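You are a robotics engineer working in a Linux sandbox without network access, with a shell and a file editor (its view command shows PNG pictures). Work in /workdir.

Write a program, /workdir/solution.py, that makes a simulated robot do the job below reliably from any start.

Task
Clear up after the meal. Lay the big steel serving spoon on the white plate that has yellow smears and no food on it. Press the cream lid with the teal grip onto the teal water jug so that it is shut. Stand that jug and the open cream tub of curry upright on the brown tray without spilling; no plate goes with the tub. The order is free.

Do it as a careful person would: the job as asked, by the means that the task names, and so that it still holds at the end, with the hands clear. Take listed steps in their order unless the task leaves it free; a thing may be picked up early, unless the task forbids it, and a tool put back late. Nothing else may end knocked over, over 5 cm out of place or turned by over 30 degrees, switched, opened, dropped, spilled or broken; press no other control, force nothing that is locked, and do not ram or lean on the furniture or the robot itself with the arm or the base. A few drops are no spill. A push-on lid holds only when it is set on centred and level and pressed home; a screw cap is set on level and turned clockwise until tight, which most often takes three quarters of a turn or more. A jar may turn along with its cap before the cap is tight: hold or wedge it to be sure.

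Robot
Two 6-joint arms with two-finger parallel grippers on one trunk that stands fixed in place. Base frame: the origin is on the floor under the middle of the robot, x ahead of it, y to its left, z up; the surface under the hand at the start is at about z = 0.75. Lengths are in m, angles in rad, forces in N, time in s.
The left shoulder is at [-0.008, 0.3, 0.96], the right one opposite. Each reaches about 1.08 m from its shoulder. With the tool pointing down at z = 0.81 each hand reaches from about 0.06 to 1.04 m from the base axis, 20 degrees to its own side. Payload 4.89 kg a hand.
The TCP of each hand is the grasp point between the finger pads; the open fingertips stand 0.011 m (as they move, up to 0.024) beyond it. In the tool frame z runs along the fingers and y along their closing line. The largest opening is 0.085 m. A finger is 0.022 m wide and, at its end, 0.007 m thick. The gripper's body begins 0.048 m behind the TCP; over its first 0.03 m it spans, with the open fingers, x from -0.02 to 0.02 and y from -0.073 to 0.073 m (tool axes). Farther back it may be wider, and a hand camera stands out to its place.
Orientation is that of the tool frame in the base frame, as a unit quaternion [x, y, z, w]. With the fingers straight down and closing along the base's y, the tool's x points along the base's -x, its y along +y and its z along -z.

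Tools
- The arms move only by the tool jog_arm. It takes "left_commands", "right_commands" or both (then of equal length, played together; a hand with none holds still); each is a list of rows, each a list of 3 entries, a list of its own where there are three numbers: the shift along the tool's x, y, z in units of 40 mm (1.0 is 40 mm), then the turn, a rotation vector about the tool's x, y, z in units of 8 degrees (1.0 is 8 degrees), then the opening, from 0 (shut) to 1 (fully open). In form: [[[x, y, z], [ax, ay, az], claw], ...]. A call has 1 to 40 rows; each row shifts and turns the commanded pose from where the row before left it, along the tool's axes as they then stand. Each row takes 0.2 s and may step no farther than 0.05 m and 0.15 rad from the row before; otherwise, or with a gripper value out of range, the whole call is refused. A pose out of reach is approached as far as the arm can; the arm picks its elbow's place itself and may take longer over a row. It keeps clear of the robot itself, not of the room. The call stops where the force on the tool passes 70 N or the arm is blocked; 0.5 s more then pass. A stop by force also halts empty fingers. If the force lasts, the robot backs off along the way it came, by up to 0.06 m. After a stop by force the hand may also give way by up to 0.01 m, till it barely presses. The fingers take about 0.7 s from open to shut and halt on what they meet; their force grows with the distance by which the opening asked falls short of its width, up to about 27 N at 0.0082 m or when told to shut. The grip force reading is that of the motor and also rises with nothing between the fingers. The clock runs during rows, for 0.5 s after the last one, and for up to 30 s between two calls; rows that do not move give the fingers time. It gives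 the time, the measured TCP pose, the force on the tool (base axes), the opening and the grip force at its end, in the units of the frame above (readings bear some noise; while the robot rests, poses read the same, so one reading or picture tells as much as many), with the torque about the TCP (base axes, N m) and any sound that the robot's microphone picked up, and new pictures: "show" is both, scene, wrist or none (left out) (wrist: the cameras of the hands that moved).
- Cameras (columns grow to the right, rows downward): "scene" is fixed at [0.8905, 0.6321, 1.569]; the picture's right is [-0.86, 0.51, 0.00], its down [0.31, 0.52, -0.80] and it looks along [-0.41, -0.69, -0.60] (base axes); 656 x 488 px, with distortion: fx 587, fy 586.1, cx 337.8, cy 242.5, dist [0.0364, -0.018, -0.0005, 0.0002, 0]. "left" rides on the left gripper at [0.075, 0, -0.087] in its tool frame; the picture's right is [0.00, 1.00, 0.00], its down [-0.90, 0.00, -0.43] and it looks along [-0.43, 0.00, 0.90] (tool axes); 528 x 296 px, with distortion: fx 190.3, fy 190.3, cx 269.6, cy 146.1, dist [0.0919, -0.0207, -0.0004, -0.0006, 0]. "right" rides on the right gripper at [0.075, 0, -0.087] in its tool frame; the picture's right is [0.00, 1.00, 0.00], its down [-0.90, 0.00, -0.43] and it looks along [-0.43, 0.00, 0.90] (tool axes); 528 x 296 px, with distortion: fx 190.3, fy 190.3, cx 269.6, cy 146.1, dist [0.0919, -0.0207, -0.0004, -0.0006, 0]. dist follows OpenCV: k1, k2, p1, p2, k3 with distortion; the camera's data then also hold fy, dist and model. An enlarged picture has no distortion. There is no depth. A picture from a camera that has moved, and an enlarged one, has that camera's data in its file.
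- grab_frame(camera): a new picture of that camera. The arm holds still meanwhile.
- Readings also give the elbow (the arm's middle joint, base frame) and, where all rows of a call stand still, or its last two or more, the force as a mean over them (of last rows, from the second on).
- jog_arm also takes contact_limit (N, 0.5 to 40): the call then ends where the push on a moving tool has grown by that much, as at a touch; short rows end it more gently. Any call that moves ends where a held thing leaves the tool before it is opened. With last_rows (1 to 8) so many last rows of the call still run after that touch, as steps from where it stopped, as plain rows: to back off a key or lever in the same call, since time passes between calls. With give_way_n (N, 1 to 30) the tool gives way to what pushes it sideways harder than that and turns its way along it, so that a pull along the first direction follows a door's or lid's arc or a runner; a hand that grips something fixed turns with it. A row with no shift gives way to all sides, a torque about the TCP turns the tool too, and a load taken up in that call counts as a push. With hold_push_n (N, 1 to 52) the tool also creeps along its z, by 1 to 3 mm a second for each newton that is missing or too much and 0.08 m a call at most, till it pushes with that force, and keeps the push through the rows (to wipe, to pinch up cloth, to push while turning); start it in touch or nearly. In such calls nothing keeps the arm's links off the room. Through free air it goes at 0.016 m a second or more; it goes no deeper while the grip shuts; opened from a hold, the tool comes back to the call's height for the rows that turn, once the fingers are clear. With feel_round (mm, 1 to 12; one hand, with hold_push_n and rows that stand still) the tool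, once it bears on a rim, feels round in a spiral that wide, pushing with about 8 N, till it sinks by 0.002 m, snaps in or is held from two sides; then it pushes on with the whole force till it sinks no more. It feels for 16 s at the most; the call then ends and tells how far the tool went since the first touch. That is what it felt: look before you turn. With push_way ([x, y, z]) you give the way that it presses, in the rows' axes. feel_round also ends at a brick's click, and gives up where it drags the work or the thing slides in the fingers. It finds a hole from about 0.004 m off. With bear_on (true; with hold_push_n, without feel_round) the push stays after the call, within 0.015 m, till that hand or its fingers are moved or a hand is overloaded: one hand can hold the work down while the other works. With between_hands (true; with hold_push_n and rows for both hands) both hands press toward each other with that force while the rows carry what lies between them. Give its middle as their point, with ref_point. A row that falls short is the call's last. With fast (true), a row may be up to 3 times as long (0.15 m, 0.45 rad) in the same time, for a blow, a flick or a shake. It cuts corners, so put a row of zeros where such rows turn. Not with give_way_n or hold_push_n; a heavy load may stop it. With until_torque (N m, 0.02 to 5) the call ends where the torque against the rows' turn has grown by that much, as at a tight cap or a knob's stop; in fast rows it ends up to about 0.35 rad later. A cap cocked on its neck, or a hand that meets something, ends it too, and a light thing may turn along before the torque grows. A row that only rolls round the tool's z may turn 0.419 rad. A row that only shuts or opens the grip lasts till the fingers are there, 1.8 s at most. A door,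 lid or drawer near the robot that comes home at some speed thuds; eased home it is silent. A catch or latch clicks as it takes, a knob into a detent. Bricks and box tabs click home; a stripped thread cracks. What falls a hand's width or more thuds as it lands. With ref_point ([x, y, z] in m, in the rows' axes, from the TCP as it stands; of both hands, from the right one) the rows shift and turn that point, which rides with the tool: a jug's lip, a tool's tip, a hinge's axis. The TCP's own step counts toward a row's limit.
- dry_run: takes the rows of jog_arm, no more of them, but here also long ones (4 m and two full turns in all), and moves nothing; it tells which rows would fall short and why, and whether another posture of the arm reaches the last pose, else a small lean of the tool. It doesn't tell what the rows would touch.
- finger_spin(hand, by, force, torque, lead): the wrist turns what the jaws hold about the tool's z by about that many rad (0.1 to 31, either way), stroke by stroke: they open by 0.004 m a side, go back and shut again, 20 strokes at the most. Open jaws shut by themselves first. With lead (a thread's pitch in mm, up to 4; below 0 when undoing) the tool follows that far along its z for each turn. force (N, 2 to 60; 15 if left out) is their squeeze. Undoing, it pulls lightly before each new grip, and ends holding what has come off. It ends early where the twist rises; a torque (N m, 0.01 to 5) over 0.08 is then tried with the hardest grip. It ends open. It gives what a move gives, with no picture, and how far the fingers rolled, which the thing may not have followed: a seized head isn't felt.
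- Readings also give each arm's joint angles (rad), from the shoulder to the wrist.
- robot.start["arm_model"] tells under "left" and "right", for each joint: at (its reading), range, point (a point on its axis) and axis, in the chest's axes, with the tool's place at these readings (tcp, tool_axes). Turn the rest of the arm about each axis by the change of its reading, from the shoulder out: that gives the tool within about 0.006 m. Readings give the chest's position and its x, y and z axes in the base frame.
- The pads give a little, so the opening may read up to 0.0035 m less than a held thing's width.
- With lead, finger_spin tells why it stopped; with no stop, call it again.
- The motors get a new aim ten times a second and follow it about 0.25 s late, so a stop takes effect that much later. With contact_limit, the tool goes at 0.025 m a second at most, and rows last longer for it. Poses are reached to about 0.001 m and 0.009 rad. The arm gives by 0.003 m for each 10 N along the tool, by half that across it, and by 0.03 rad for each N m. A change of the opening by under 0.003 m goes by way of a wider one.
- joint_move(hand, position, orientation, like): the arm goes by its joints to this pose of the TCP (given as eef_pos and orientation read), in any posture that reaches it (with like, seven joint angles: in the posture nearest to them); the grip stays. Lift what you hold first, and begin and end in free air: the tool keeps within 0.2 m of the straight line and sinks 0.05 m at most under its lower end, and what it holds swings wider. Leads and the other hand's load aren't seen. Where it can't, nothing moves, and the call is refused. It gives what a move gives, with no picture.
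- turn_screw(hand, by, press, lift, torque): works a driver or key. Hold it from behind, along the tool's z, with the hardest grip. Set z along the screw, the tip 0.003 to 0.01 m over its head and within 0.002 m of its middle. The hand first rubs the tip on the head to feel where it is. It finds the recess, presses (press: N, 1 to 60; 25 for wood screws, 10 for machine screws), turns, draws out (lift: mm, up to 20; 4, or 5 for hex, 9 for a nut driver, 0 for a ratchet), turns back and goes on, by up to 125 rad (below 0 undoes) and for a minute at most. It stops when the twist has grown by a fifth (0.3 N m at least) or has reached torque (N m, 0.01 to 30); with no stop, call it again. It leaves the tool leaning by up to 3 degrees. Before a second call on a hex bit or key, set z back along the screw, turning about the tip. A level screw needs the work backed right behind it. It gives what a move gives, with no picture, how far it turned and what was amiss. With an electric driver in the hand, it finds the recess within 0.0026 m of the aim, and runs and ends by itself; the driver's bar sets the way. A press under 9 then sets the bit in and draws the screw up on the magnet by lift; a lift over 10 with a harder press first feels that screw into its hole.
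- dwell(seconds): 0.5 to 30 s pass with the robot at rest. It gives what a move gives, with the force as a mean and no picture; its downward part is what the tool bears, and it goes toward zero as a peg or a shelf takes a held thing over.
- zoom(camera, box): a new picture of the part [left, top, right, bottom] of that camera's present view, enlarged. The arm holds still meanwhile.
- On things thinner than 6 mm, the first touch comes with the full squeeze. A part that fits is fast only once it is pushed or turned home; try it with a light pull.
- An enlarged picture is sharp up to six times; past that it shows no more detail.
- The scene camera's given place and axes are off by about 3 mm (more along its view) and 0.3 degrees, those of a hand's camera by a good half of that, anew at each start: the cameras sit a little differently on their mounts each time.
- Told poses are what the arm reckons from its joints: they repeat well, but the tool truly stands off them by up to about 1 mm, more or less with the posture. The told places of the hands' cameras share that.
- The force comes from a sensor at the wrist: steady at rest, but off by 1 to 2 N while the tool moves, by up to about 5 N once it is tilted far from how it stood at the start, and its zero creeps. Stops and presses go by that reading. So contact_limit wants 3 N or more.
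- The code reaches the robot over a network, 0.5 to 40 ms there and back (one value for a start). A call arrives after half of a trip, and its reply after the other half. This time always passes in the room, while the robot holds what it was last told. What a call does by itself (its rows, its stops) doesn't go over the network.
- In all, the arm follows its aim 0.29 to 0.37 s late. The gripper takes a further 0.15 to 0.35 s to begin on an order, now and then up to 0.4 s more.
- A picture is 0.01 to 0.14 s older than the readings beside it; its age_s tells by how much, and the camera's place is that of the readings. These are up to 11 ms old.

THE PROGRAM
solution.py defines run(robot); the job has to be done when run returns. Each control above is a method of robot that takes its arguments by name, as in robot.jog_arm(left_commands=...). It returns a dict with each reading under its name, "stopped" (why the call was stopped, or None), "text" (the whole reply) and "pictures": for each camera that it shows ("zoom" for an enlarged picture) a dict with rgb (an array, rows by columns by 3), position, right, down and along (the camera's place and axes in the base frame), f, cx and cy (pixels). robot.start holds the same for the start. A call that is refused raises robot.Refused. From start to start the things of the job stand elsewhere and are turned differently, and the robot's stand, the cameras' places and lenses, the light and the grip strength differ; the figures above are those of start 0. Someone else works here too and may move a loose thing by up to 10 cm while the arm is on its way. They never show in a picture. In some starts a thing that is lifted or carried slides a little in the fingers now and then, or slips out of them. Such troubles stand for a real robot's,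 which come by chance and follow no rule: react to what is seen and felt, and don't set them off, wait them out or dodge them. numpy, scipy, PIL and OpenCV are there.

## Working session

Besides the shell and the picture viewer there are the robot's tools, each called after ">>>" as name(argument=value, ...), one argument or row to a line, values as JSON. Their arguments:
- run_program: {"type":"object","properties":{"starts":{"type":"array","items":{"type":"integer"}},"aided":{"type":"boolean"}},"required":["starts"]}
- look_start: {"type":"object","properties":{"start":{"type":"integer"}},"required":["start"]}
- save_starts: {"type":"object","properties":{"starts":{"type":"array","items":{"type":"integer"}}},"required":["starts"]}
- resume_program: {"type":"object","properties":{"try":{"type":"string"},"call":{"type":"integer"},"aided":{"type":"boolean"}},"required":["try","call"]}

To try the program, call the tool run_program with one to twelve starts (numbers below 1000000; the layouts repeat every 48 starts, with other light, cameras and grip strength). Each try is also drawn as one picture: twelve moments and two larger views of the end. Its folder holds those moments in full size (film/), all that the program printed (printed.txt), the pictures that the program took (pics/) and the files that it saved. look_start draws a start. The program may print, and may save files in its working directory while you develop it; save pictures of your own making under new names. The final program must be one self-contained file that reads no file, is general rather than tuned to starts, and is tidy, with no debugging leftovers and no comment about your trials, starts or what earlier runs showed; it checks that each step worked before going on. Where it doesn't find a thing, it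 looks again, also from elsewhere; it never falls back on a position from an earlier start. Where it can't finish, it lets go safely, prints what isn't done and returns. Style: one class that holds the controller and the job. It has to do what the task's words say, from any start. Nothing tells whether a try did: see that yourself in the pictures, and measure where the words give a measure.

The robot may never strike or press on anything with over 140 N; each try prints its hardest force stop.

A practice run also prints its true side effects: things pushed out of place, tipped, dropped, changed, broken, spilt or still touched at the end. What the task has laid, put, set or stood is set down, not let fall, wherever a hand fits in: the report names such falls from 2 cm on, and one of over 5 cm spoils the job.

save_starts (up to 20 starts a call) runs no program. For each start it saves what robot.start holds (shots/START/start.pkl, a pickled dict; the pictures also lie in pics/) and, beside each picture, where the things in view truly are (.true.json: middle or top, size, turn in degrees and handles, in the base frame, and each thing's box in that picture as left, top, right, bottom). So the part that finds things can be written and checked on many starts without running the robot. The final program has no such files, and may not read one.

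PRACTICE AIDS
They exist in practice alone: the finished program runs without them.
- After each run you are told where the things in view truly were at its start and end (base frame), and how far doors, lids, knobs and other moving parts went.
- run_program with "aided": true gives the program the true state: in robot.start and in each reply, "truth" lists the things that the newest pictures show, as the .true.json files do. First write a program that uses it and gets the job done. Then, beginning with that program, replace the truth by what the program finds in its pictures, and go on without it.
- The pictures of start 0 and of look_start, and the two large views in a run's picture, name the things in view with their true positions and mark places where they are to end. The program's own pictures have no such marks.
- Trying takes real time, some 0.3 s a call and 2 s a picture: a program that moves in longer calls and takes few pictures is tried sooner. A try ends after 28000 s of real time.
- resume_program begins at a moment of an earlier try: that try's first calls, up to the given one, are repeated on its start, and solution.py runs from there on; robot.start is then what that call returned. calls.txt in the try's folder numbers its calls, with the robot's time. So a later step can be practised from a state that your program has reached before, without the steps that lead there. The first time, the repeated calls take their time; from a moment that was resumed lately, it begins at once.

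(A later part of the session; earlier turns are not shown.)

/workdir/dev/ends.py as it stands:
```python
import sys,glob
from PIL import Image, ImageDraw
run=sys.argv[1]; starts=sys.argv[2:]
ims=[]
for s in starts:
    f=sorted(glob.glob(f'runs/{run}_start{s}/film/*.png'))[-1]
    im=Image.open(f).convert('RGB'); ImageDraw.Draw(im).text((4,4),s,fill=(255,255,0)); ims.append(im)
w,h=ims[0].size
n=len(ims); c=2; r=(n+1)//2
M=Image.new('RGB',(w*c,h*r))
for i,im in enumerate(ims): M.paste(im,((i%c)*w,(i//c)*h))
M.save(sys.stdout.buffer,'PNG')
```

```bash
cd /workdir && sed -n 330,660p solution.py
```

```text
    for _, at in ranked(rough)[:most]:
        shift = max(0.002, 1.2 * pixel_size(picture, at))
        close = np.linalg.norm(at[:3] - picture["position"]) < 0.35  # only then does its size tell its height
        slack = (0.005, 2.5, 4, 4) if is_leaning(at) else (0.002 * close, 2.5, form.tilt * close, 0)
        at = fitted([picture], form, at, (shift, shift, *slack))
        found.append((likeness(picture, form, at), at))
    return ranked(found)


def plate_marks(picture, plate):
    """The shares of a plate that are smeared yellow and that are covered with food."""
    plane = plane_grid(raised(plate, -0.01), 40, 0.002)
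    tint, seen = sample(picture, picture["tint"], plane)
    inside = seen & (np.linalg.norm(plane[..., :2] - plate[:2], axis=-1) < 0.078)
    red, yellow = cv2.GaussianBlur(tint, (0, 0), 0.8)[inside].T
    food = (red > 0.14) & (yellow > 0.28)
    smeared = ~food & (red > -0.1) & (yellow > np.percentile(yellow, 20) + 0.07)
    return float(smeared.mean()), float(food.mean())


# ---------------------------------------------------------------- grips, room for the arm, routes

# Grips are hand places in the thing's axes, spots are the thing's places in the axes of what it goes onto.
Chore = namedtuple("Chore", "words onto grips spots opening widths touch open_vessel")
Plan = namedtuple("Plan", "cost name hand grip spot")


def wall_grips(walls, z, slant):
    """Pinches of a vessel's wall, given by direction and distance, with the camera on either side."""
    return [place(distance * toward(way), z, way + 90 * side, 0, slant * side)
            for way, distance in walls for side in (-1, 1)]


def tray_spots(z):
    return np.array([place((x, y), z, turn) for x in (-0.105, 0.105) for y in (-0.04, 0, 0.04)
                     for turn in range(0, 360, 15)])


CHORES = {
    "jug": Chore("stand the jug on the tray", "tray",
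                 wall_grips([(way, 0.0725) for way in (90, 270, 60, 120, 240, 300)], -0.024, 2), tray_spots(0.202),
                 opening=0.5, widths=(0.001, 0.012), touch=9, open_vessel=True),
    "lid": Chore("press the lid onto the jug", "jug",
                 [place((0, 0), 0.014, turn) for turn in (4, 184)], np.array([place((0, 0), 0.004)]),
                 opening=0.4, widths=(0.004, 0.013), touch=4, open_vessel=False),
    "spoon": Chore("lay the serving spoon on the smeared plate", "plate",
                   [place((x, 0), 0.01, turn) for x in (-0.005, -0.03) for turn in (0, 180)],
                   np.array([place(-0.012 * toward(turn), 0.002, turn, 3) for turn in range(135, 226, 15)]),
                   opening=0.33, widths=(0.004, 0.022), touch=3, open_vessel=False),
    "tub": Chore("stand the curry tub on the tray", "tray",
                 wall_grips([(0, 0.061), (180, 0.061), (90, 0.0565), (270, 0.0565)], -0.007, 19), tray_spots(0.047),
                 opening=0.35, widths=(0.001, 0.009), touch=4, open_vessel=True),
}
HOVER = 0.15  # how far a hand stands back from a grip to look at the thing
LIFT = 0.046  # clears plates and the tray's rim
TOO_TIGHT = 4.0  # the crowding from which a move is not tried
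# Things as upright cylinders (x, y, radius), with their foot and top measured from the outline.
BULKS = {
    "tub": ([(0, 0, 0.086)], -0.063, 0.0),
    "jug": ([(0, 0, 0.077), (-0.1, 0, 0.027), (0.085, 0, 0.023)], -0.218, 0.0),
    "lid": ([(0, 0, 0.076), (0.085, 0, 0.023)], -0.016, 0.014),
    "spoon": ([(-0.085, 0, 0.02), (-0.03, 0, 0.02), (0.075, 0, 0.03)], -0.016, 0.005),
    "other jug": ([(0, 0, 0.09)], -0.243, 0.02),
}
HAND_BULK = np.array([(0, 0, -0.024, 0.03), (0, 0.04, 0.02, 0.035), (0, -0.04, 0.02, 0.035), (-0.075, 0, 0.06, 0.04)])
ARM_RADII = np.array([0.06, 0.07, 0.082, 0.065, 0.065, 0.065, 0.08])  # round the points of arm_pose
WAITING_ARM = np.array([0.18, 0.33, 1.45, 0.065])  # the cylinder of the left upper arm while its hand waits


def cylinders(name, at, top):
    """Rows (x, y, z, radius) of a thing at a place, with the z of their top or of their foot."""
    circles, *ends = BULKS[name]
    circles = np.array(circles)
    return np.c_[spread(at, level(circles[:, :2], ends[top])), circles[:, 2]]


def obstacles_among(things, *but):
    """The cylinders of the things that stand higher than plates."""
    return np.reshape([row for name, at in things.items() if name in BULKS and name not in but
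                       for row in cylinders(name, at, top=True) if row[2] > TABLE + 0.035], (-1, 4))


def laden_bulk(name, grip):
    return np.vstack([HAND_BULK, cylinders(name, inverse(grip), top=False)])


def arm_pose(hand, places):
    """The way the arm points, points along its wrist and forearm, and the reach to spare outward and inward."""
    side, link, offset = SIDES[hand], 0.408, 0.134
    base, up = np.array([0.06, 0.42 * side, 0.96]), axes(places)[..., 2]
    wrist = places[..., :3] + 0.242 * up
    out = np.linalg.norm((wrist - base)[..., :2], axis=-1)
    way = bearing(wrist - base) + side * np.degrees(np.arcsin(np.minimum(offset / out, 1)))
    across = toward(way + 90) @ np.eye(2, 3)
    knuckle = wrist - 0.1 * unit(np.cross(across, up))
    forearm = knuckle + side * offset * across
    span = np.linalg.norm(forearm - base, axis=-1)
    bend = np.sqrt(np.maximum(link ** 2 - span ** 2 / 4, 0))[..., None]
    elbow = (base + forearm) / 2 + bend * np.cross(unit(forearm - base), across)
    points = [wrist, knuckle] + [forearm + share * (elbow - forearm) for share in (0, 0.25, 0.5, 0.75, 1)]
    return way, np.stack(points, -2), np.stack([2 * link - 0.015 - span, out - 0.2], -1)


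def unwound(hand, places):
    """The same places, their turns counted so that the wrist passes no end stop between any two."""
    way, places = arm_pose(hand, places)[0], places.copy()
    places[..., 3] = way + wrapped(places[..., 3] - way)
    return places


def crowding(hand, places, obstacles, bulk=HAND_BULK):
    """A cost for each place: near 0 with room to spare, 1 at an obstacle or at the end of the arm's range."""
    way, links, reach = arm_pose(hand, places)
    obstacles = np.vstack([obstacles, WAITING_ARM * (1, -SIDES[hand], 1, 1)])
    roll = (170 - np.abs(wrapped(places[..., 3] - way))) / 500
    feet = np.concatenate([spread(places, bulk[:, :3]), links - np.outer(ARM_RADII, (0, 0, 1))], -2)[..., None, :]
    radii = np.r_[bulk[:, 3], ARM_RADII][:, None]
    beside = np.linalg.norm(feet[..., :2] - obstacles[:, :2], axis=-1) - radii - obstacles[:, 3]
    gaps = np.maximum(beside, feet[..., 2] - obstacles[:, 2]).min(-1)
    return np.exp(-np.concatenate([gaps, reach, roll[..., None]], -1) / 0.01).sum(-1)


def route(hand, start, goal, obstacles, bulk=HAND_BULK, low=False):
    """The cost and the places of the best of many curves that bend aside and upward, or only aside if `low`."""
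    ends = unwound(hand, np.array([start, goal]))
    aside = toward(bearing(goal - start) + 90)
    t = np.linspace(0, 1, 31)[:, None]
    weights = np.hstack([(1 - t) ** 3, t ** 3, 3 * t * (1 - t) ** 2, 3 * t ** 2 * (1 - t)])
    curves = []
    for bend, rise in itertools.product(np.linspace(-0.25, 0.25, 11), [0] if low else [-0.2, 0, 0.06, 0.12, 0.2, 0.3]):
        pulls = ends + place(bend * aside, 0)
        pulls[:, 2] = np.maximum(ends[:, 2], ends[:, 2].max() + rise)
        curves.append(weights @ np.vstack([ends, pulls]))
    curves = np.array(curves)
    tight = crowding(hand, curves, obstacles, bulk)
    lengths = np.linalg.norm(np.diff(curves[..., :3], axis=1), axis=-1).sum(-1)
    costs = tight.max(-1) - tight[:, 0] + np.minimum(tight, 1).mean(-1) + 0.2 * lengths
    return costs.min(), curves[costs.argmin()]


def plans_for(things, name, hands=SIDES):
    """Hands, grips and spots for a chore, beginning with those that leave the most room all the way."""
    chore, plans = CHORES[name], []
    obstacles = obstacles_among(things, name)
    for hand, (rank, grip) in itertools.product(hands, enumerate(chore.grips)):
        bulk = laden_bulk(name, grip)
        ends = unwound(hand, joined(np.vstack([things[name], joined(things[chore.onto], chore.spots)]), grip))
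        costs = np.r_[crowding(hand, ends[:1], obstacles) + 0.01 * rank,
                      crowding(hand, ends[1:], obstacles_among(things, name, chore.onto))]
        costs += crowding(hand, backed(ends, HOVER), obstacles) + crowding(hand, raised(ends, LIFT), obstacles, bulk)
        costs += np.abs(ends[:, 3] - ends[0, 3]) / 2000
        best_turns = {tuple(chore.spots[k - 1, :2]): k for k in np.argsort(-costs) if k}
        for k in best_turns.values():
            if costs[0] + costs[k] < TOO_TIGHT:
                way = route(hand, *raised(ends[[0, k]], LIFT), obstacles, bulk, chore.open_vessel)[0]
                plans.append(Plan(costs[0] + way + costs[k], name, hand, grip, chore.spots[k - 1]))
    return sorted((plan for plan in plans if plan.cost < TOO_TIGHT), key=lambda plan: plan.cost)


def with_foresight(things, jug_plans):
    """The best plan for each spot of the tall jug, with the cost of the other chores added."""
    for plan in {tuple(plan.spot[:2]): plan for plan in reversed(jug_plans)}.values():
        then, cost = dict(things, jug=joined(things["tray"], plan.spot)), plan.cost
        for name, chore in CHORES.items():
            if name != "jug" and name in then and chore.onto in then:
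                plans = plans_for(then, name)
                cost += plans[0].cost if plans else 2 * TOO_TIGHT
                then[name] = joined(then[chore.onto], plans[0].spot) if plans else then[name]
        yield plan._replace(cost=cost)


def jog_rows(path, step, claw):
    """Rows for jog_arm that follow a path by so many m each at the most, and turn at a pace to match."""
    changes = np.diff(path, axis=0)
    efforts = np.maximum(np.linalg.norm(changes[:, :3], axis=1) / step,
                         np.linalg.norm(changes[:, 3:], axis=1) / min(7.0, 220 * step))
    marks = np.r_[0, np.cumsum(efforts + 1e-9)]
    even = np.linspace(0, marks[-1], int(np.ceil(marks[-1])) + 1)
    places = np.transpose([np.interp(even, marks, column) for column in path.T])
    tools = axes(places) * TOOL_FLIP
    return [[(shift @ a / 0.04).tolist(), (Rotation.from_matrix(a.T @ b).as_rotvec(degrees=True) / 8).tolist(), claw]
            for shift, a, b in zip(np.diff(places[:, :3], axis=0), tools, tools[1:])]


# ---------------------------------------------------------------- the controller and the job

# Where a hand waits, out of the other's way and with the table in view.
POSTS = {hand: place((0.36, 0.62 * side), 1.3, -62 * side, -25) for hand, side in SIDES.items()}
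LOOKOUTS = [("right", place((0.41, -0.15), 1.25, 172, 30)), ("right", place((0.52, -0.22), 1.28, 0, 12)),
            ("right", place((0.58, -0.25), 1.18, 90, 12)), ("left", place((0.55, 0.15), 1.25, 0, 15)),
            ("left", place((0.42, -0.02), 1.2, -45, 0))]
EXPECTED = 0.12  # added to the likeness of a thing that is seen where it was
LEANS = [(0, 0), *(12 * toward(np.arange(0, 360, 45)))]  # pitch and roll: a thing astray may lie on a rim


class Setback(Exception):
    """A step did not work out."""


class ClearUp:
    """One hand works at a time while the other waits at its post and watches."""

    def __init__(self, robot):
        self.robot = robot
        self.state = robot.start
        self.hand = "left"
        self.claws = dict.fromkeys(SIDES, 1.0)
        self.camera_errors = {hand: [] for hand in SIDES}
        self.things = {}  # where each thing was last known to be
        self.unsure = set(SHAPES)  # things to be searched for before they are used
        self.astray = set()  # things that have come down on their way, perhaps askew
        self.underplate = None
        self.close_up = None  # the picture that bore out the last sighting
        self.load = None  # the plan of the thing in the fingers
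        self.hoist = LIFT  # how high the hand goes for its load to hang clear
        self.misses = []  # grips at which the fingers got no hold
        self.regrips = []  # things that were set back because they slid as they were lifted
        self.snapped = False

    # ------------------------------------------------------------ moving

    def here(self, hand=None):
        hand = hand or self.hand
        tool = Rotation.from_quat(self.state[f"{hand}_orientation"]).as_matrix()
        return np.r_[self.state[f"{hand}_eef_pos"], angles(tool * TOOL_FLIP)]

    def width(self):
        return self.state[f"{self.hand}_gripper_width"]

    def load_place(self):
        return joined(self.here(), inverse(self.load.grip))

    def unload(self):
        """Notes where the load has left the fingers and gives its name."""
        name = self.load.name
        self.things[name], self.load = self.load_place(), None
        return name

    def listen(self):
        """The lid snaps as it goes home and pops as it comes off."""
        for sound in re.findall(r"\b(snap|pop)\b", " ".join(re.findall("heard.*", self.state["text"]))):
            self.snapped = sound == "snap"

    def jog(self, rows, **options):
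        """Plays rows with the working hand and tells whether they ended at a touch."""
        for first in range(0, len(rows), 40):
            self.state = self.robot.jog_arm(**{f"{self.hand}_commands": rows[first:first + 40]}, **options)
            stopped = self.state["stopped"] or ""
            self.listen()
            if self.load and ("left the tool" in stopped or self.width() < CHORES[self.load.name].widths[0] / 2):
                name = self.unload()
                self.astray.add(name)
                raise Setback(f"the {name} slipped out of the fingers")
            if "as was asked" in stopped:
                return True
            if stopped:
                raise Setback(stopped)
        return False

    def hold_still(self, rows=1, **options):
        self.jog([[[0, 0, 0], [0, 0, 0], self.claws[self.hand]]] * rows, **options)

    def set_claw(self, opening):
        self.claws[self.hand] = opening
        self.hold_still()

    def move(self, path, step=0.03, **options):
        """Goes straight to a place, or through many, and tells whether it ended at a touch."""
        path = unwound(self.hand, np.vstack([self.here(), path]))
        return self.jog(jog_rows(path, step, self.claws[self.hand]), **options)

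    def arrive(self, goal):
        """Makes up what a move fell short by."""
        if np.linalg.norm((self.here() - goal)[:3]) > 0.0015:
            self.move(goal, 0.01)
        if np.linalg.norm((self.here() - goal)[:3]) > 0.01:
            raise Setback("the hand did not get to its place")

    def travel(self, goal):
        """Goes to a place round the things on the table; with an open vessel slowly, low and in short legs."""
        gently = bool(self.load) and CHORES[self.load.name].open_vessel
        room = [obstacles_among(self.things)]
        if self.load:
            room = obstacles_among(self.things, self.load.name), laden_bulk(self.load.name, self.load.grip)
        cost, path = route(self.hand, self.here(), goal, *room, low=gently)
        if cost > TOO_TIGHT:
            raise Setback("the hand has no clear way")
        if gently:
            for leg in np.array_split(np.arange(1, len(path)), 1 + int(apart(path[0], goal) / 0.08)):
                path[:, 2] += self.make_up_slide()
                self.move(path[leg], 0.02)
        else:
            self.move(path[1:], 0.04)
        self.arrive(path[-1])

    def use(self, hand):
        if hand != self.hand:
            self.travel(POSTS[self.hand])
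            self.hand = hand

    # ------------------------------------------------------------ looking

    def corrected(self, camera, picture):
        if self.camera_errors.get(camera):
            error = axes(self.here(camera)) @ np.median(self.camera_errors[camera], axis=0)
            return dict(picture, position=picture["position"] - error)
        return picture

    def frame(self, camera):
        """A whole picture. Open fingers in it tell how their camera truly sits on its mount."""
        picture = developed(self.robot.grab_frame(camera=camera)["pictures"][camera])
        if self.claws.get(camera) == 1.0:
            hand = self.here(camera)
            pads = fitted([picture], PADS, hand, (0.002, 0.002, 0.003, 0, 0, 0))
            self.camera_errors[camera].append((pads - hand)[:3] @ axes(hand))
        return self.corrected(camera, picture)

    def enlarged(self, camera, frame, name, at):
        """An enlarged picture of a thing's place, or None if that is mostly out of view."""
        outline = SHAPES[name].points
        u, v, seen = project(frame, spread(at, outline + 0.025 * unit(outline)))
        if seen.mean() < 0.3:
            return None
        rows, columns = frame["rgb"].shape[:2]
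        box = np.clip([u.min(), v.min(), u.max() + 1, v.max() + 1], 0, [columns, rows] * 2).astype(int).tolist()
        return self.corrected(camera, developed(self.robot.zoom(camera=camera, box=box)["pictures"]["zoom"]))

    def is_as_before(self, name, at):
        if name not in self.things:
            return False
        folds = {"plate": 0, "tub": 2, "tray": 2}.get(name, 1)
```

```bash
cd /workdir && sed -n 660,980p solution.py
```

```text
        folds = {"plate": 0, "tub": 2, "tray": 2}.get(name, 1)
        return apart(at, self.things[name]) < 0.025 and abs(wrapped(folds * (at - self.things[name])[3])) < 15

    def is_the_plate(self, picture, at):
        if self.is_as_before("plate", at):
            return True
        if self.underplate is not None and apart(at, self.underplate) < 0.06:
            return False
        smeared, food = plate_marks(picture, at)
        return smeared > 0.08 and food < 0.08

    def sight(self, camera, frame, name, near, radius, most=3):
        """The place of a thing within a radius, borne out by an enlarged picture, or None."""
        best, top, tried = None, SHAPES[name].sure, []
        leans = LEANS if name in self.astray and name != "spoon" else LEANS[:1]
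        for hint, rough in sightings(frame, name, near, radius, most, leans):
            if hint < 0.3 or top > 0.75:
                break
            if any(apart(rough, other) < 0.025 for other in tried):
                continue
            tried.append(rough)
            picture = self.enlarged(camera, frame, name, rough)
            for score, at in sightings(picture, name, rough, 0.03, 2, leans) if picture else []:
                score += EXPECTED * self.is_as_before(name, at)
                if score > top and (name != "plate" or self.is_the_plate(picture, at)):
                    best, top, self.close_up = at, score, picture
        return best

    def search(self, *names):
        """Looks over the whole table, from one lookout after another, until all these things are found."""
        for hand, lookout in LOOKOUTS:
            missing = [name for name in names if name in self.unsure]
            if not missing:
                return
            self.use(hand)
            self.travel(lookout)
            frame = self.frame(hand)
            for name in missing:
                at = self.sight(hand, frame, name, lookout, 0.6, most=12)
                if at is not None:
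                    self.things[name] = at
                    self.unsure.remove(name)
                if self.underplate is None:
                    self.underplate = self.things.get("tub")
        if self.unsure.intersection(names):
            raise Setback(f"the {min(self.unsure.intersection(names))} is nowhere to be seen")

    def look_at(self, name):
        """Finds a thing anew with the working hand, else from elsewhere. Tells whether it is where it was."""
        before = self.things[name]
        at = self.sight(self.hand, self.frame(self.hand), name, before, 0.13)
        if at is None:
            self.unsure.add(name)
            self.search(name)
            return False
        if name == "tub" and abs(wrapped(at[3] - before[3])) > 90:  # it looks the same after half a turn
            at = joined(at, place((0, 0), 0, 180))
        unmoved, self.things[name] = self.is_as_before(name, at), at
        return unmoved

    def has_moved(self, name):
        """Whether the first camera that sees a thing sees it away from its place, which is then renewed."""
        for camera in sorted(SIDES, key=lambda hand: hand != self.hand):
            at = self.sight(camera, self.frame(camera), name, self.things[name], 0.13)
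            if at is not None:
                self.unsure.discard(name)
                if self.is_as_before(name, at):
                    return False
                self.things[name] = at
                return True
        return False

    # ------------------------------------------------------------ handling

    def plan(self, name, hands=SIDES):
        """The best plan among the grips that have failed the least."""
        plans = plans_for(self.things, name, hands)
        if not plans:
            self.unsure |= {name, CHORES[name].onto}
            raise Setback(f"no hand has room to carry the {name}")
        misses = [self.misses.count((name, plan.hand, *plan.grip)) for plan in plans]
        plans = [plan for plan, count in zip(plans, misses) if count == min(misses)]
        return min(with_foresight(self.things, plans) if name == "jug" else plans, key=lambda plan: plan.cost)

    def drop_place(self, plan):
        return joined(joined(self.things[CHORES[plan.name].onto], plan.spot), plan.grip)

    def inspect_goal(self, name):
        """Looks closely at what a thing goes onto, with the hand that is to carry it."""
        for _ in range(4):
            plan = self.plan(name)
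            self.use(plan.hand)
            self.travel(backed(self.drop_place(plan), HOVER))
            if self.look_at(CHORES[name].onto):
                return
        raise Setback(f"the {CHORES[name].onto} is not seen clearly")

    def hover(self, name, hands):
        """Brings a hand over a thing until it sees it where it expected it."""
        for _ in range(4):
            plan = self.plan(name, hands)
            self.use(plan.hand)
            self.travel(backed(joined(self.things[name], plan.grip), HOVER))
            if self.look_at(name):
                return plan
        raise Setback(f"the {name} is not seen clearly")

    def measure(self, name):
        """A second, nearer view tells how high a thing lies and whether it leans."""
        frame, form = self.frame(self.hand), SHAPES[name]
        at = fitted([self.close_up, frame], form, self.things[name], (0.001, 0.001, 0.006, 1, 3, 3 * (name != "spoon")))
        if outline_shown(frame, form, at) < 0.4:
            raise Setback(f"the {name} is no longer under the hand")
        at[4:] *= is_leaning(at)
        self.things[name] = at

    def grasp(self, plan):
        name, chore = plan.name, CHORES[plan.name]
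        self.claws[self.hand] = chore.opening
        self.move(backed(joined(self.things[name], plan.grip), 0.07))
        self.measure(name)
        grips = joined(self.things[name] * [(1, 1, 1, 1, 1, 1), (1, 1, 1, 1, 0, 0)], plan.grip)
        leaning, upright = crowding(self.hand, grips, obstacles_among(self.things, name))
        grip = grips[0] if leaning < upright + 0.7 else grips[1]
        self.arrive(backed(grip, 0.06))
        if self.move(grip, 0.005, contact_limit=3.5):
            self.move(backed(self.here(), 0.002))
        if self.here()[2] < grip[2] + 0.018:
            self.set_claw(0.0)
        if not chore.widths[0] < self.width() < chore.widths[1]:
            self.misses.append((name, plan.hand, *plan.grip))
            raise Setback(f"the fingers did not get hold of the {name}")
        self.load = plan

    def seen_grip(self, unseen_slide=0.0):
        """The grip as the hand's camera shows it. A load that it does not make out counts as slid by so much."""
        hand, frame, form = self.here(), self.frame(self.hand), SHAPES[self.load.name]
        found = [(0.42, raised(self.load.grip, unseen_slide))]
        for slid in (0, 0.008, 0.016, 0.024):
            guess = joined(backed(hand, -slid), inverse(self.load.grip))
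            at = fitted([frame], form, guess, (0.002, 0.002, 0.002, 0, 0, 0))
            in_view = max(project(frame, spread(at, form.points))[2].mean(), 0.3)
            found.append((outline_shown(frame, form, at) / in_view - 12 * apart(at, guess), joined(inverse(at), hand)))
        return ranked(found)[0][1]

    def slide(self):
        """How far the load has slid down in the fingers. They hide too much of the spoon to tell."""
        return 0.0 if self.load.name == "spoon" else self.seen_grip(0.035)[2] - self.load.grip[2]

    def ask_regrip(self):
        """Has the load set down right where it is and gripped anew, unless that has not helped before."""
        name = self.load.name
        if self.regrips.count(name) < 3:
            self.regrips.append(name)
            self.things[name] = raised(self.load_place(), -self.hoist)
            raise Setback(f"the {name} has slid in the fingers")

    def make_up_slide(self):
        """Rises if the load has come to hang too low, and tells by how much."""
        slide = self.slide()
        if self.load.name == "jug" and slide > 0.025:  # it would swing by its rim
            self.astray.add("jug")
            self.ask_regrip()
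        rise = LIFT + slide - 0.008 - self.hoist
        if rise < 0.004:
            return 0.0
        self.hoist += rise
        self.move(raised(self.here(), rise), 0.008)
        return rise

    def lift(self):
        self.hoist = LIFT
        self.move(raised(self.here(), LIFT), 0.008)
        if self.slide() > 0.011:
            self.ask_regrip()

    def carry(self):
        """Brings the load over its spot and follows a goal that has been moved."""
        onto = CHORES[self.load.name].onto
        self.travel(raised(self.drop_place(self.load), self.hoist))
        if onto != "jug" and self.has_moved(onto):  # the lid hides the jug, so its seat is felt
            self.travel(raised(self.drop_place(self.load), self.hoist))

    def lower(self, drop):
        """Lowers the load until it is borne and tells how far over the expected height that was."""
        for _ in range(2):  # a very early touch has to be felt twice
            if not self.move(raised(drop, -0.025), 0.003, contact_limit=CHORES[self.load.name].touch):
                raise Setback(f"nothing bears the {self.load.name}")
            if self.here()[2] < drop[2] + 0.022:
                break
        return self.here()[2] - drop[2]

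    def press_lid(self):
        seat = self.drop_place(self.load._replace(grip=self.seen_grip()))
        self.arrive(raised(seat, 0.03))
        if self.lower(seat) > 0.006:
            if "lid" in self.astray:  # it hangs askew and settles when it is let go
                return
            raise Setback("the lid did not sink into the jug's mouth")
        for force in (30, 35, 45):
            self.hold_still(8, hold_push_n=force)
            if self.snapped:
                return
            self.set_claw(CHORES["lid"].opening)  # lets a cocked lid settle
            self.set_claw(0.0)

    def release(self):
        """Opens the fingers and draws them out, to where their camera shows what they held."""
        if self.load:
            self.set_claw(CHORES[self.unload()].opening)
        elif self.claws[self.hand] == 0.0:
            self.set_claw(0.35)
        if self.claws[self.hand] < 1.0:
            clear = backed(self.here(), HOVER)
            self.move(clear)
            self.set_claw(1.0)
            self.arrive(clear)

    def put_back(self):
        """After a setback: sets the load down where it came from, else where it is, and frees the hand."""
        try:
            if self.load:
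                home = joined(self.things[self.load.name], self.load.grip)
                if apart(home, self.here()) > 0.01:
                    floor = max(home[2], self.drop_place(self.load)[2])
                    self.move(raised(self.here(), max(0.0, floor + self.hoist - self.here()[2])), 0.01)
                    self.travel(raised(home, self.hoist))
                self.lower(home)
        except Setback:
            if self.load:
                below = raised(self.here(), TABLE - self.here()[2])
                self.move(below, 0.004, contact_limit=CHORES[self.load.name].touch)
        self.release()

    # ------------------------------------------------------------ the job

    def in_place(self, name):
        onto = CHORES[name].onto
        if self.unsure & {name, onto}:
            return False
        x, y, z = joined(inverse(self.things[onto]), self.things[name])[:3]
        if onto == "tray":
            return abs(x) < 0.135 and abs(y) < 0.08
        return np.hypot(x, y) < 0.06 and abs(z) < 0.03

    def is_done(self, name):
        return self.in_place(name) and name not in self.astray and (name != "lid" or self.snapped)

    def do(self, name):
        onto, hands = CHORES[name].onto, SIDES
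        if name == "jug" and self.in_place("lid"):
            raise Setback("the lid covers the jug's rim")
        if name == "lid":
            self.snapped = False
            if not self.is_done("jug"):
                raise Setback("the jug has to stand on the tray first")
            if not self.in_place("lid"):
                self.inspect_goal(name)
                hands = [self.hand]
        plan = self.hover(name, hands)
        if self.is_done(name):
            return
        self.grasp(plan)
        self.lift()
        self.carry()
        if name == "lid":
            self.press_lid()
        else:
            self.lower(self.drop_place(plan))
        self.release()
        self.astray.discard(name)
        self.look_at(name)
        if name != "lid":
            self.has_moved(onto)
        if not self.is_done(name):
            raise Setback(f"the {name} is not home on the {onto}")

    def attempt(self, step, *arguments):
        """Runs a step and tells whether it worked."""
        try:
            step(*arguments)
            return True
        except (Setback, self.robot.Refused) as trouble:
            print(f"Setback: {trouble}.")
            return False

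    def persist(self, name):
        """Tries a chore a few times, as long as its things can be found."""
        for _ in range(5):
            if not self.attempt(self.search, name, CHORES[name].onto):
                return
            if self.is_done(name) or self.attempt(self.do, name):
                return
            self.attempt(self.put_back)

    def review(self):
        """Makes sure that everything is still where it was left."""
        self.use(LOOKOUTS[0][0])
        self.travel(LOOKOUTS[0][1])
        for name in ("tray", "plate", *CHORES):
            if name in self.things and not (name == "jug" and self.snapped):  # a shut jug goes with its lid
                self.has_moved(name)

    def work(self):
        self.attempt(self.search, *SHAPES)
        for _ in range(2):
            for name in CHORES:
                self.persist(name)
            self.attempt(self.review)
            if all(map(self.is_done, CHORES)):
                break
        self.attempt(self.travel, POSTS[self.hand])
        undone = [chore.words for name, chore in CHORES.items() if not self.is_done(name)]
        print("Not done: " + "; ".join(undone) + "." if undone else "All done.")


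def run(robot):
    ClearUp(robot).work()
```

>>> run_program(
  starts=[38,39,40,41,42,43,44,45,46,47],
)

```text
start 38: the program ran to its end; ended at 204 s after 158 calls; force stops 0; side effects: none; picture: runs/023_start38/film.png
truly, at the start (base frame, m): serving spoon middle [0.717, -0.057, 0.78], turned -125.0 degrees; curry plate middle [0.296, -0.117, 0.764], turned -50.0 degrees; water jug middle [0.46, -0.214, 0.859], turned 28.0 degrees; canteen tray middle [0.468, 0.331, 0.761], turned -179.0 degrees; food tub middle [0.749, -0.245, 0.788], turned -52.0 degrees; jug lid middle [0.551, -0.37, 0.997], turned 2.0 degrees; water jug middle [0.529, -0.371, 0.869], turned 2.0 degrees; potato piece middle [0.726, -0.247, 0.777], turned -128.0 degrees; chicken piece middle [0.756, -0.266, 0.776], turned -28.0 degrees; chicken piece middle [0.758, -0.228, 0.777], turned -50.0 degrees; underplate middle [0.752, -0.241, 0.764], turned -70.0 degrees; tub lid middle [0.825, -0.45, 0.754], turned -82.0 degrees; jug lid middle [0.47, -0.006, 0.764], turned -90.0 degrees
truly, at the end (base frame, m): serving spoon middle [0.302, -0.123, 0.778], turned -48.0 degrees; curry plate middle [0.296, -0.117, 0.764], turned -50.0 degrees; water jug middle [0.378, 0.394, 0.863], turned 1.0 degrees; canteen tray middle [0.468, 0.331, 0.761], turned -179.0 degrees; food tub middle [0.568, 0.301, 0.787], turned 136.0 degrees; jug lid middle [0.403, 0.395, 0.974], turned 3.0 degrees; jug lid middle [0.551, -0.37, 0.997], turned 2.0 degrees
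All done.

start 39: the program ran to its end; ended at 219 s after 168 calls; force stops 0; side effects: none; picture: runs/023_start39/film.png
truly, at the start (base frame, m): serving spoon middle [0.767, -0.157, 0.78], turned -125.0 degrees; curry plate middle [0.346, -0.217, 0.764], turned -50.0 degrees; water jug middle [0.51, -0.314, 0.859], turned 28.0 degrees; canteen tray middle [0.611, 0.263, 0.761], turned 180.0 degrees; food tub middle [0.799, -0.345, 0.788], turned -52.0 degrees; jug lid middle [0.601, -0.47, 0.997], turned 2.0 degrees; water jug middle [0.579, -0.471, 0.869], turned 2.0 degrees; yoghurt plate middle [0.346, -0.405, 0.764], turned -15.0 degrees; jug lid middle [0.52, -0.106, 0.764], turned -90.0 degrees
truly, at the end (base frame, m): serving spoon middle [0.351, -0.226, 0.777], turned -48.0 degrees; curry plate middle [0.346, -0.217, 0.764], turned -50.0 degrees; water jug middle [0.498, 0.293, 0.863], turned 34.0 degrees; canteen tray middle [0.611, 0.263, 0.761], turned 180.0 degrees; food tub middle [0.714, 0.219, 0.787], turned -90.0 degrees; jug lid middle [0.601, -0.47, 0.997], turned 2.0 degrees
Setback: the tub has slid in the fingers.
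All done.

start 40: the program ran to its end; ended at 192 s after 142 calls; force stops 0; side effects: none; picture: runs/023_start40/film.png
truly, at the start (base frame, m): serving spoon middle [0.767, -0.157, 0.78], turned -125.0 degrees; curry plate middle [0.346, -0.217, 0.764], turned -50.0 degrees; water jug middle [0.51, -0.314, 0.859], turned 28.0 degrees; canteen tray middle [0.62, 0.196, 0.761], turned -5.0 degrees; food tub middle [0.799, -0.345, 0.788], turned -52.0 degrees; jug lid middle [0.601, -0.47, 0.997], turned 2.0 degrees; water jug middle [0.579, -0.471, 0.869], turned 2.0 degrees; jug lid middle [0.52, -0.106, 0.764], turned -90.0 degrees
truly, at the end (base frame, m): serving spoon middle [0.356, -0.224, 0.777], turned -43.0 degrees; curry plate middle [0.346, -0.217, 0.764], turned -50.0 degrees; water jug middle [0.508, 0.163, 0.863], turned 56.0 degrees; canteen tray middle [0.62, 0.196, 0.761], turned -5.0 degrees; food tub middle [0.721, 0.153, 0.787], turned -81.0 degrees; jug lid middle [0.601, -0.47, 0.997], turned 2.0 degrees
All done.

start 41: the program ran to its end; ended at 266 s after 191 calls; force stops 0; side effects: none; picture: runs/023_start41/film.png
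truly, at the start (base frame, m): serving spoon middle [0.717, -0.057, 0.78], turned -125.0 degrees; curry plate middle [0.296, -0.117, 0.764], turned -50.0 degrees; water jug middle [0.46, -0.214, 0.859], turned 28.0 degrees; canteen tray middle [0.519, 0.281, 0.761], turned 175.0 degrees; food tub middle [0.749, -0.245, 0.788], turned -52.0 degrees; jug lid middle [0.551, -0.37, 0.997], turned 2.0 degrees; water jug middle [0.529, -0.371, 0.869], turned 2.0 degrees; jug lid middle [0.47, -0.006, 0.764], turned -90.0 degrees; potato piece middle [0.726, -0.247, 0.777], turned -128.0 degrees; chicken piece middle [0.756, -0.266, 0.776], turned -28.0 degrees; chicken scrap middle [0.63, -0.032, 0.765], turned -117.0 degrees; chicken bone middle [0.645, -0.039, 0.766], turned -142.0 degrees; chicken piece middle [0.758, -0.228, 0.777], turned -50.0 degrees; tub lid middle [0.825, -0.45, 0.754], turned -82.0 degrees; underplate middle [0.752, -0.241, 0.764], turned -70.0 degrees
truly, at the end (base frame, m): serving spoon middle [0.307, -0.128, 0.775], turned -46.0 degrees; curry plate middle [0.286, -0.111, 0.764], turned -41.0 degrees; water jug middle [0.403, 0.254, 0.863], turned 8.0 degrees; canteen tray middle [0.519, 0.281, 0.761], turned 175.0 degrees; food tub middle [0.629, 0.314, 0.787], turned -95.0 degrees; jug lid middle [0.551, -0.37, 0.997], turned 2.0 degrees
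Setback: the jug has slid in the fingers.
Setback: the jug slipped out of the fingers.
All done.

start 42: the program ran to its end; ended at 197 s after 147 calls; force stops 0; side effects: none; picture: runs/023_start42/film.png
truly, at the start (base frame, m): serving spoon middle [0.717, -0.107, 0.78], turned -125.0 degrees; curry plate middle [0.296, -0.167, 0.764], turned -50.0 degrees; water jug middle [0.46, -0.264, 0.859], turned 28.0 degrees; canteen tray middle [0.488, 0.264, 0.761], turned -176.0 degrees; food tub middle [0.749, -0.295, 0.788], turned -52.0 degrees; jug lid middle [0.551, -0.42, 0.997], turned 2.0 degrees; water jug middle [0.529, -0.421, 0.869], turned 2.0 degrees; jug lid middle [0.47, -0.056, 0.764], turned -90.0 degrees
truly, at the end (base frame, m): serving spoon middle [0.304, -0.176, 0.777], turned -40.0 degrees; curry plate middle [0.296, -0.167, 0.764], turned -50.0 degrees; water jug middle [0.37, 0.298, 0.863], turned 21.0 degrees; canteen tray middle [0.488, 0.264, 0.761], turned -176.0 degrees; food tub middle [0.593, 0.236, 0.787], turned 124.0 degrees; jug lid middle [0.551, -0.42, 0.997], turned 2.0 degrees
All done.

start 43: the program ran to its end; ended at 205 s after 159 calls; force stops 0; side effects: none; picture: runs/023_start43/film.png
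truly, at the start (base frame, m): serving spoon middle [0.717, -0.157, 0.78], turned -125.0 degrees; curry plate middle [0.296, -0.217, 0.764], turned -50.0 degrees; water jug middle [0.46, -0.314, 0.859], turned 28.0 degrees; canteen tray middle [0.477, 0.271, 0.761], turned 180.0 degrees; food tub middle [0.749, -0.345, 0.788], turned -52.0 degrees; jug lid middle [0.551, -0.47, 0.997], turned 2.0 degrees; water jug middle [0.529, -0.471, 0.869], turned 2.0 degrees; jug lid middle [0.47, -0.106, 0.764], turned -90.0 degrees; toothpick holder middle [0.279, -0.061, 0.764], turned -46.0 degrees; chicken scrap middle [0.63, -0.132, 0.765], turned -117.0 degrees; chicken bone middle [0.645, -0.139, 0.766], turned -142.0 degrees; holder cap middle [0.255, -0.084, 0.764], turned -49.0 degrees; chicken scrap middle [0.651, -0.159, 0.767], turned -70.0 degrees; chicken scrap middle [0.672, -0.145, 0.765], turned -105.0 degrees; flatbread piece middle [0.665, -0.142, 0.758]
truly, at the end (base frame, m): serving spoon middle [0.307, -0.229, 0.776], turned -42.0 degrees; curry plate middle [0.296, -0.217, 0.764], turned -50.0 degrees; water jug middle [0.364, 0.267, 0.863], turned 32.0 degrees; canteen tray middle [0.477, 0.271, 0.761], turned 180.0 degrees; food tub middle [0.581, 0.232, 0.787], turned -150.0 degrees; jug lid middle [0.551, -0.47, 0.997], turned 2.0 degrees
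All done.

start 44: the program ran to its end; ended at 198 s after 149 calls; force stops 0; side effects: none; picture: runs/023_start44/film.png
truly, at the start (base frame, m): serving spoon middle [0.717, -0.107, 0.78], turned -125.0 degrees; curry plate middle [0.296, -0.167, 0.764], turned -50.0 degrees; water jug middle [0.46, -0.264, 0.859], turned 28.0 degrees; canteen tray middle [0.585, 0.262, 0.761], turned 178.0 degrees; food tub middle [0.749, -0.295, 0.788], turned -52.0 degrees; jug lid middle [0.551, -0.42, 0.997], turned 2.0 degrees; water jug middle [0.529, -0.421, 0.869], turned 2.0 degrees; yoghurt plate middle [0.296, -0.355, 0.764], turned -15.0 degrees; potato piece middle [0.726, -0.297, 0.777], turned -128.0 degrees; chicken scrap middle [0.651, -0.109, 0.767], turned -70.0 degrees; chicken scrap middle [0.63, -0.082, 0.765], turned -117.0 degrees; chicken bone middle [0.645, -0.089, 0.766], turned -142.0 degrees; jug lid middle [0.47, -0.056, 0.764], turned -90.0 degrees; chicken scrap middle [0.672, -0.095, 0.765], turned -105.0 degrees; bread plate middle [0.675, -0.105, 0.764], turned -80.0 degrees; chicken piece middle [0.758, -0.278, 0.777], turned -50.0 degrees
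truly, at the end (base frame, m): serving spoon middle [0.305, -0.178, 0.777], turned -47.0 degrees; curry plate middle [0.296, -0.167, 0.764], turned -50.0 degrees; water jug middle [0.472, 0.305, 0.863], turned 30.0 degrees; canteen tray middle [0.585, 0.262, 0.761], turned 178.0 degrees; food tub middle [0.684, 0.228, 0.787], turned 118.0 degrees; jug lid middle [0.551, -0.42, 0.997], turned 2.0 degrees
All done.

start 45: the program ran to its end; ended at 186 s after 146 calls; force stops 0; side effects: none; picture: runs/023_start45/film.png
truly, at the start (base frame, m): serving spoon middle [0.767, -0.157, 0.78], turned -125.0 degrees; curry plate middle [0.346, -0.217, 0.764], turned -50.0 degrees; water jug middle [0.51, -0.314, 0.859], turned 28.0 degrees; canteen tray middle [0.557, 0.194, 0.761], turned -179.0 degrees; food tub middle [0.799, -0.345, 0.788], turned -52.0 degrees; jug lid middle [0.601, -0.47, 0.997], turned 2.0 degrees; water jug middle [0.579, -0.471, 0.869], turned 2.0 degrees; jug lid middle [0.52, -0.106, 0.764], turned -90.0 degrees; toothpick holder middle [0.329, -0.061, 0.764], turned -46.0 degrees; holder cap middle [0.305, -0.084, 0.764], turned -49.0 degrees
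truly, at the end (base frame, m): serving spoon middle [0.356, -0.228, 0.777], turned -47.0 degrees; curry plate middle [0.346, -0.217, 0.764], turned -50.0 degrees; water jug middle [0.446, 0.186, 0.863], turned 48.0 degrees; canteen tray middle [0.557, 0.194, 0.761], turned -180.0 degrees; food tub middle [0.661, 0.159, 0.787], turned -60.0 degrees; jug lid middle [0.601, -0.47, 0.997], turned 2.0 degrees
All done.

start 46: the program ran to its end; ended at 198 s after 151 calls; force stops 0; side effects: none; picture: runs/023_start46/film.png
truly, at the start (base frame, m): serving spoon middle [0.717, -0.107, 0.78], turned -125.0 degrees; curry plate middle [0.296, -0.167, 0.764], turned -50.0 degrees; water jug middle [0.46, -0.264, 0.859], turned 28.0 degrees; canteen tray middle [0.501, 0.283, 0.761], turned 174.0 degrees; food tub middle [0.749, -0.295, 0.788], turned -52.0 degrees; jug lid middle [0.551, -0.42, 0.997], turned 2.0 degrees; water jug middle [0.529, -0.421, 0.869], turned 2.0 degrees; potato piece middle [0.727, -0.297, 0.777], turned -128.0 degrees; yoghurt plate middle [0.296, -0.355, 0.764], turned -15.0 degrees; chicken piece middle [0.756, -0.316, 0.776], turned -28.0 degrees; chicken piece middle [0.758, -0.278, 0.777], turned -50.0 degrees; chicken scrap middle [0.651, -0.109, 0.767], turned -70.0 degrees; underplate middle [0.752, -0.291, 0.764], turned -70.0 degrees; chicken bone middle [0.645, -0.089, 0.766], turned -142.0 degrees; chicken scrap middle [0.63, -0.082, 0.765], turned -117.0 degrees; jug lid middle [0.47, -0.056, 0.764], turned -90.0 degrees
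truly, at the end (base frame, m): serving spoon middle [0.303, -0.173, 0.777], turned -44.0 degrees; curry plate middle [0.296, -0.167, 0.764], turned -50.0 degrees; water jug middle [0.395, 0.338, 0.863], turned 26.0 degrees; canteen tray middle [0.501, 0.283, 0.761], turned 174.0 degrees; food tub middle [0.598, 0.239, 0.787], turned 129.0 degrees; jug lid middle [0.551, -0.42, 0.997], turned 2.0 degrees; jug lid middle [0.417, 0.348, 0.974], turned 24.0 degrees
All done.

start 47: the program ran to its end; ended at 196 s after 150 calls; force stops 0; side effects: none; picture: runs/023_start47/film.png
truly, at the start (base frame, m): serving spoon middle [0.717, -0.057, 0.78], turned -125.0 degrees; curry plate middle [0.296, -0.117, 0.764], turned -50.0 degrees; water jug middle [0.46, -0.214, 0.859], turned 28.0 degrees; canteen tray middle [0.601, 0.331, 0.761], turned -180.0 degrees; food tub middle [0.749, -0.245, 0.788], turned -52.0 degrees; jug lid middle [0.551, -0.37, 0.997], turned 2.0 degrees; water jug middle [0.529, -0.371, 0.869], turned 2.0 degrees; potato piece middle [0.726, -0.247, 0.777], turned -128.0 degrees; chicken scrap middle [0.651, -0.059, 0.767], turned -70.0 degrees; jug lid middle [0.47, -0.006, 0.764], turned -90.0 degrees
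truly, at the end (base frame, m): serving spoon middle [0.303, -0.124, 0.777], turned -48.0 degrees; curry plate middle [0.296, -0.117, 0.764], turned -50.0 degrees; water jug middle [0.488, 0.373, 0.863], turned 33.0 degrees; canteen tray middle [0.601, 0.331, 0.761], turned -180.0 degrees; food tub middle [0.703, 0.299, 0.787], turned 121.0 degrees; jug lid middle [0.509, 0.386, 0.974], turned 33.0 degrees; jug lid middle [0.551, -0.37, 0.997], turned 2.0 degrees
All done.
```

```bash
cd /workdir; python3 dev/ends.py 023 38 39 40 42 > view/m1.png; python3 dev/ends.py 023 43 44 45 46 47 > view/m2.png; cut -c1-260 runs/023_start41/calls.txt | sed -n 18,95p
```

```text
18 37.5 s zoom
19 39.6 s jog_arm
20 39.6 s grab_frame
21 40.9 s jog_arm
22 44.1 s jog_arm
23 46.3 s jog_arm
24 48.3 s jog_arm
25 48.3 s grab_frame
26 48.6 s grab_frame
27 50.4 s jog_arm
28 50.4 s grab_frame
29 51.8 s jog_arm
30 53.5 s jog_arm
31 53.5 s grab_frame
32 55.3 s jog_arm
33 56.5 s jog_arm
34 57.7 s jog_arm
35 59.6 s jog_arm
36 61.7 s jog_arm
37 67.1 s jog_arm
38 67.2 s grab_frame
39 68.2 s zoom
40 74.0 s jog_arm
41 74.0 s grab_frame
42 75.1 s zoom
43 77.5 s jog_arm
44 77.5 s grab_frame
45 78.7 s jog_arm
46 82.0 s jog_arm
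47 83.5 s jog_arm
48 85.3 s jog_arm
49 86.8 s jog_arm
50 88.7 s jog_arm
51 90.3 s jog_arm
52 95.1 s jog_arm
53 95.2 s grab_frame
54 96.2 s zoom
55 98.4 s jog_arm
56 98.4 s grab_frame
57 99.6 s jog_arm
58 102.7 s jog_arm
59 104.1 s jog_arm
60 106.0 s jog_arm
61 106.0 s grab_frame
62 106.3 s grab_frame
63 107.7 s jog_arm
64 107.7 s grab_frame
65 109.7 s jog_arm
66 109.8 s grab_frame
67 112.0 s jog_arm
68 112.0 s grab_frame
69 114.0 s jog_arm
70 114.0 s grab_frame
71 115.3 s jog_arm
72 115.4 s grab_frame
73 115.7 s zoom
74 115.8 s zoom
75 120.2 s jog_arm
76 121.7 s jog_arm
77 123.6 s jog_arm
78 125.7 s jog_arm
79 125.7 s grab_frame
80 126.2 s zoom
81 126.4 s grab_frame
82 126.7 s zoom
83 129.8 s jog_arm
84 135.3 s jog_arm
85 135.3 s grab_frame
86 135.7 s zoom
87 139.6 s jog_arm
88 139.6 s grab_frame
89 140.2 s zoom
90 141.8 s jog_arm
91 141.8 s grab_frame
92 142.3 s zoom
93 144.5 s jog_arm
94 144.5 s grab_frame
95 146.3 s jog_arm
```

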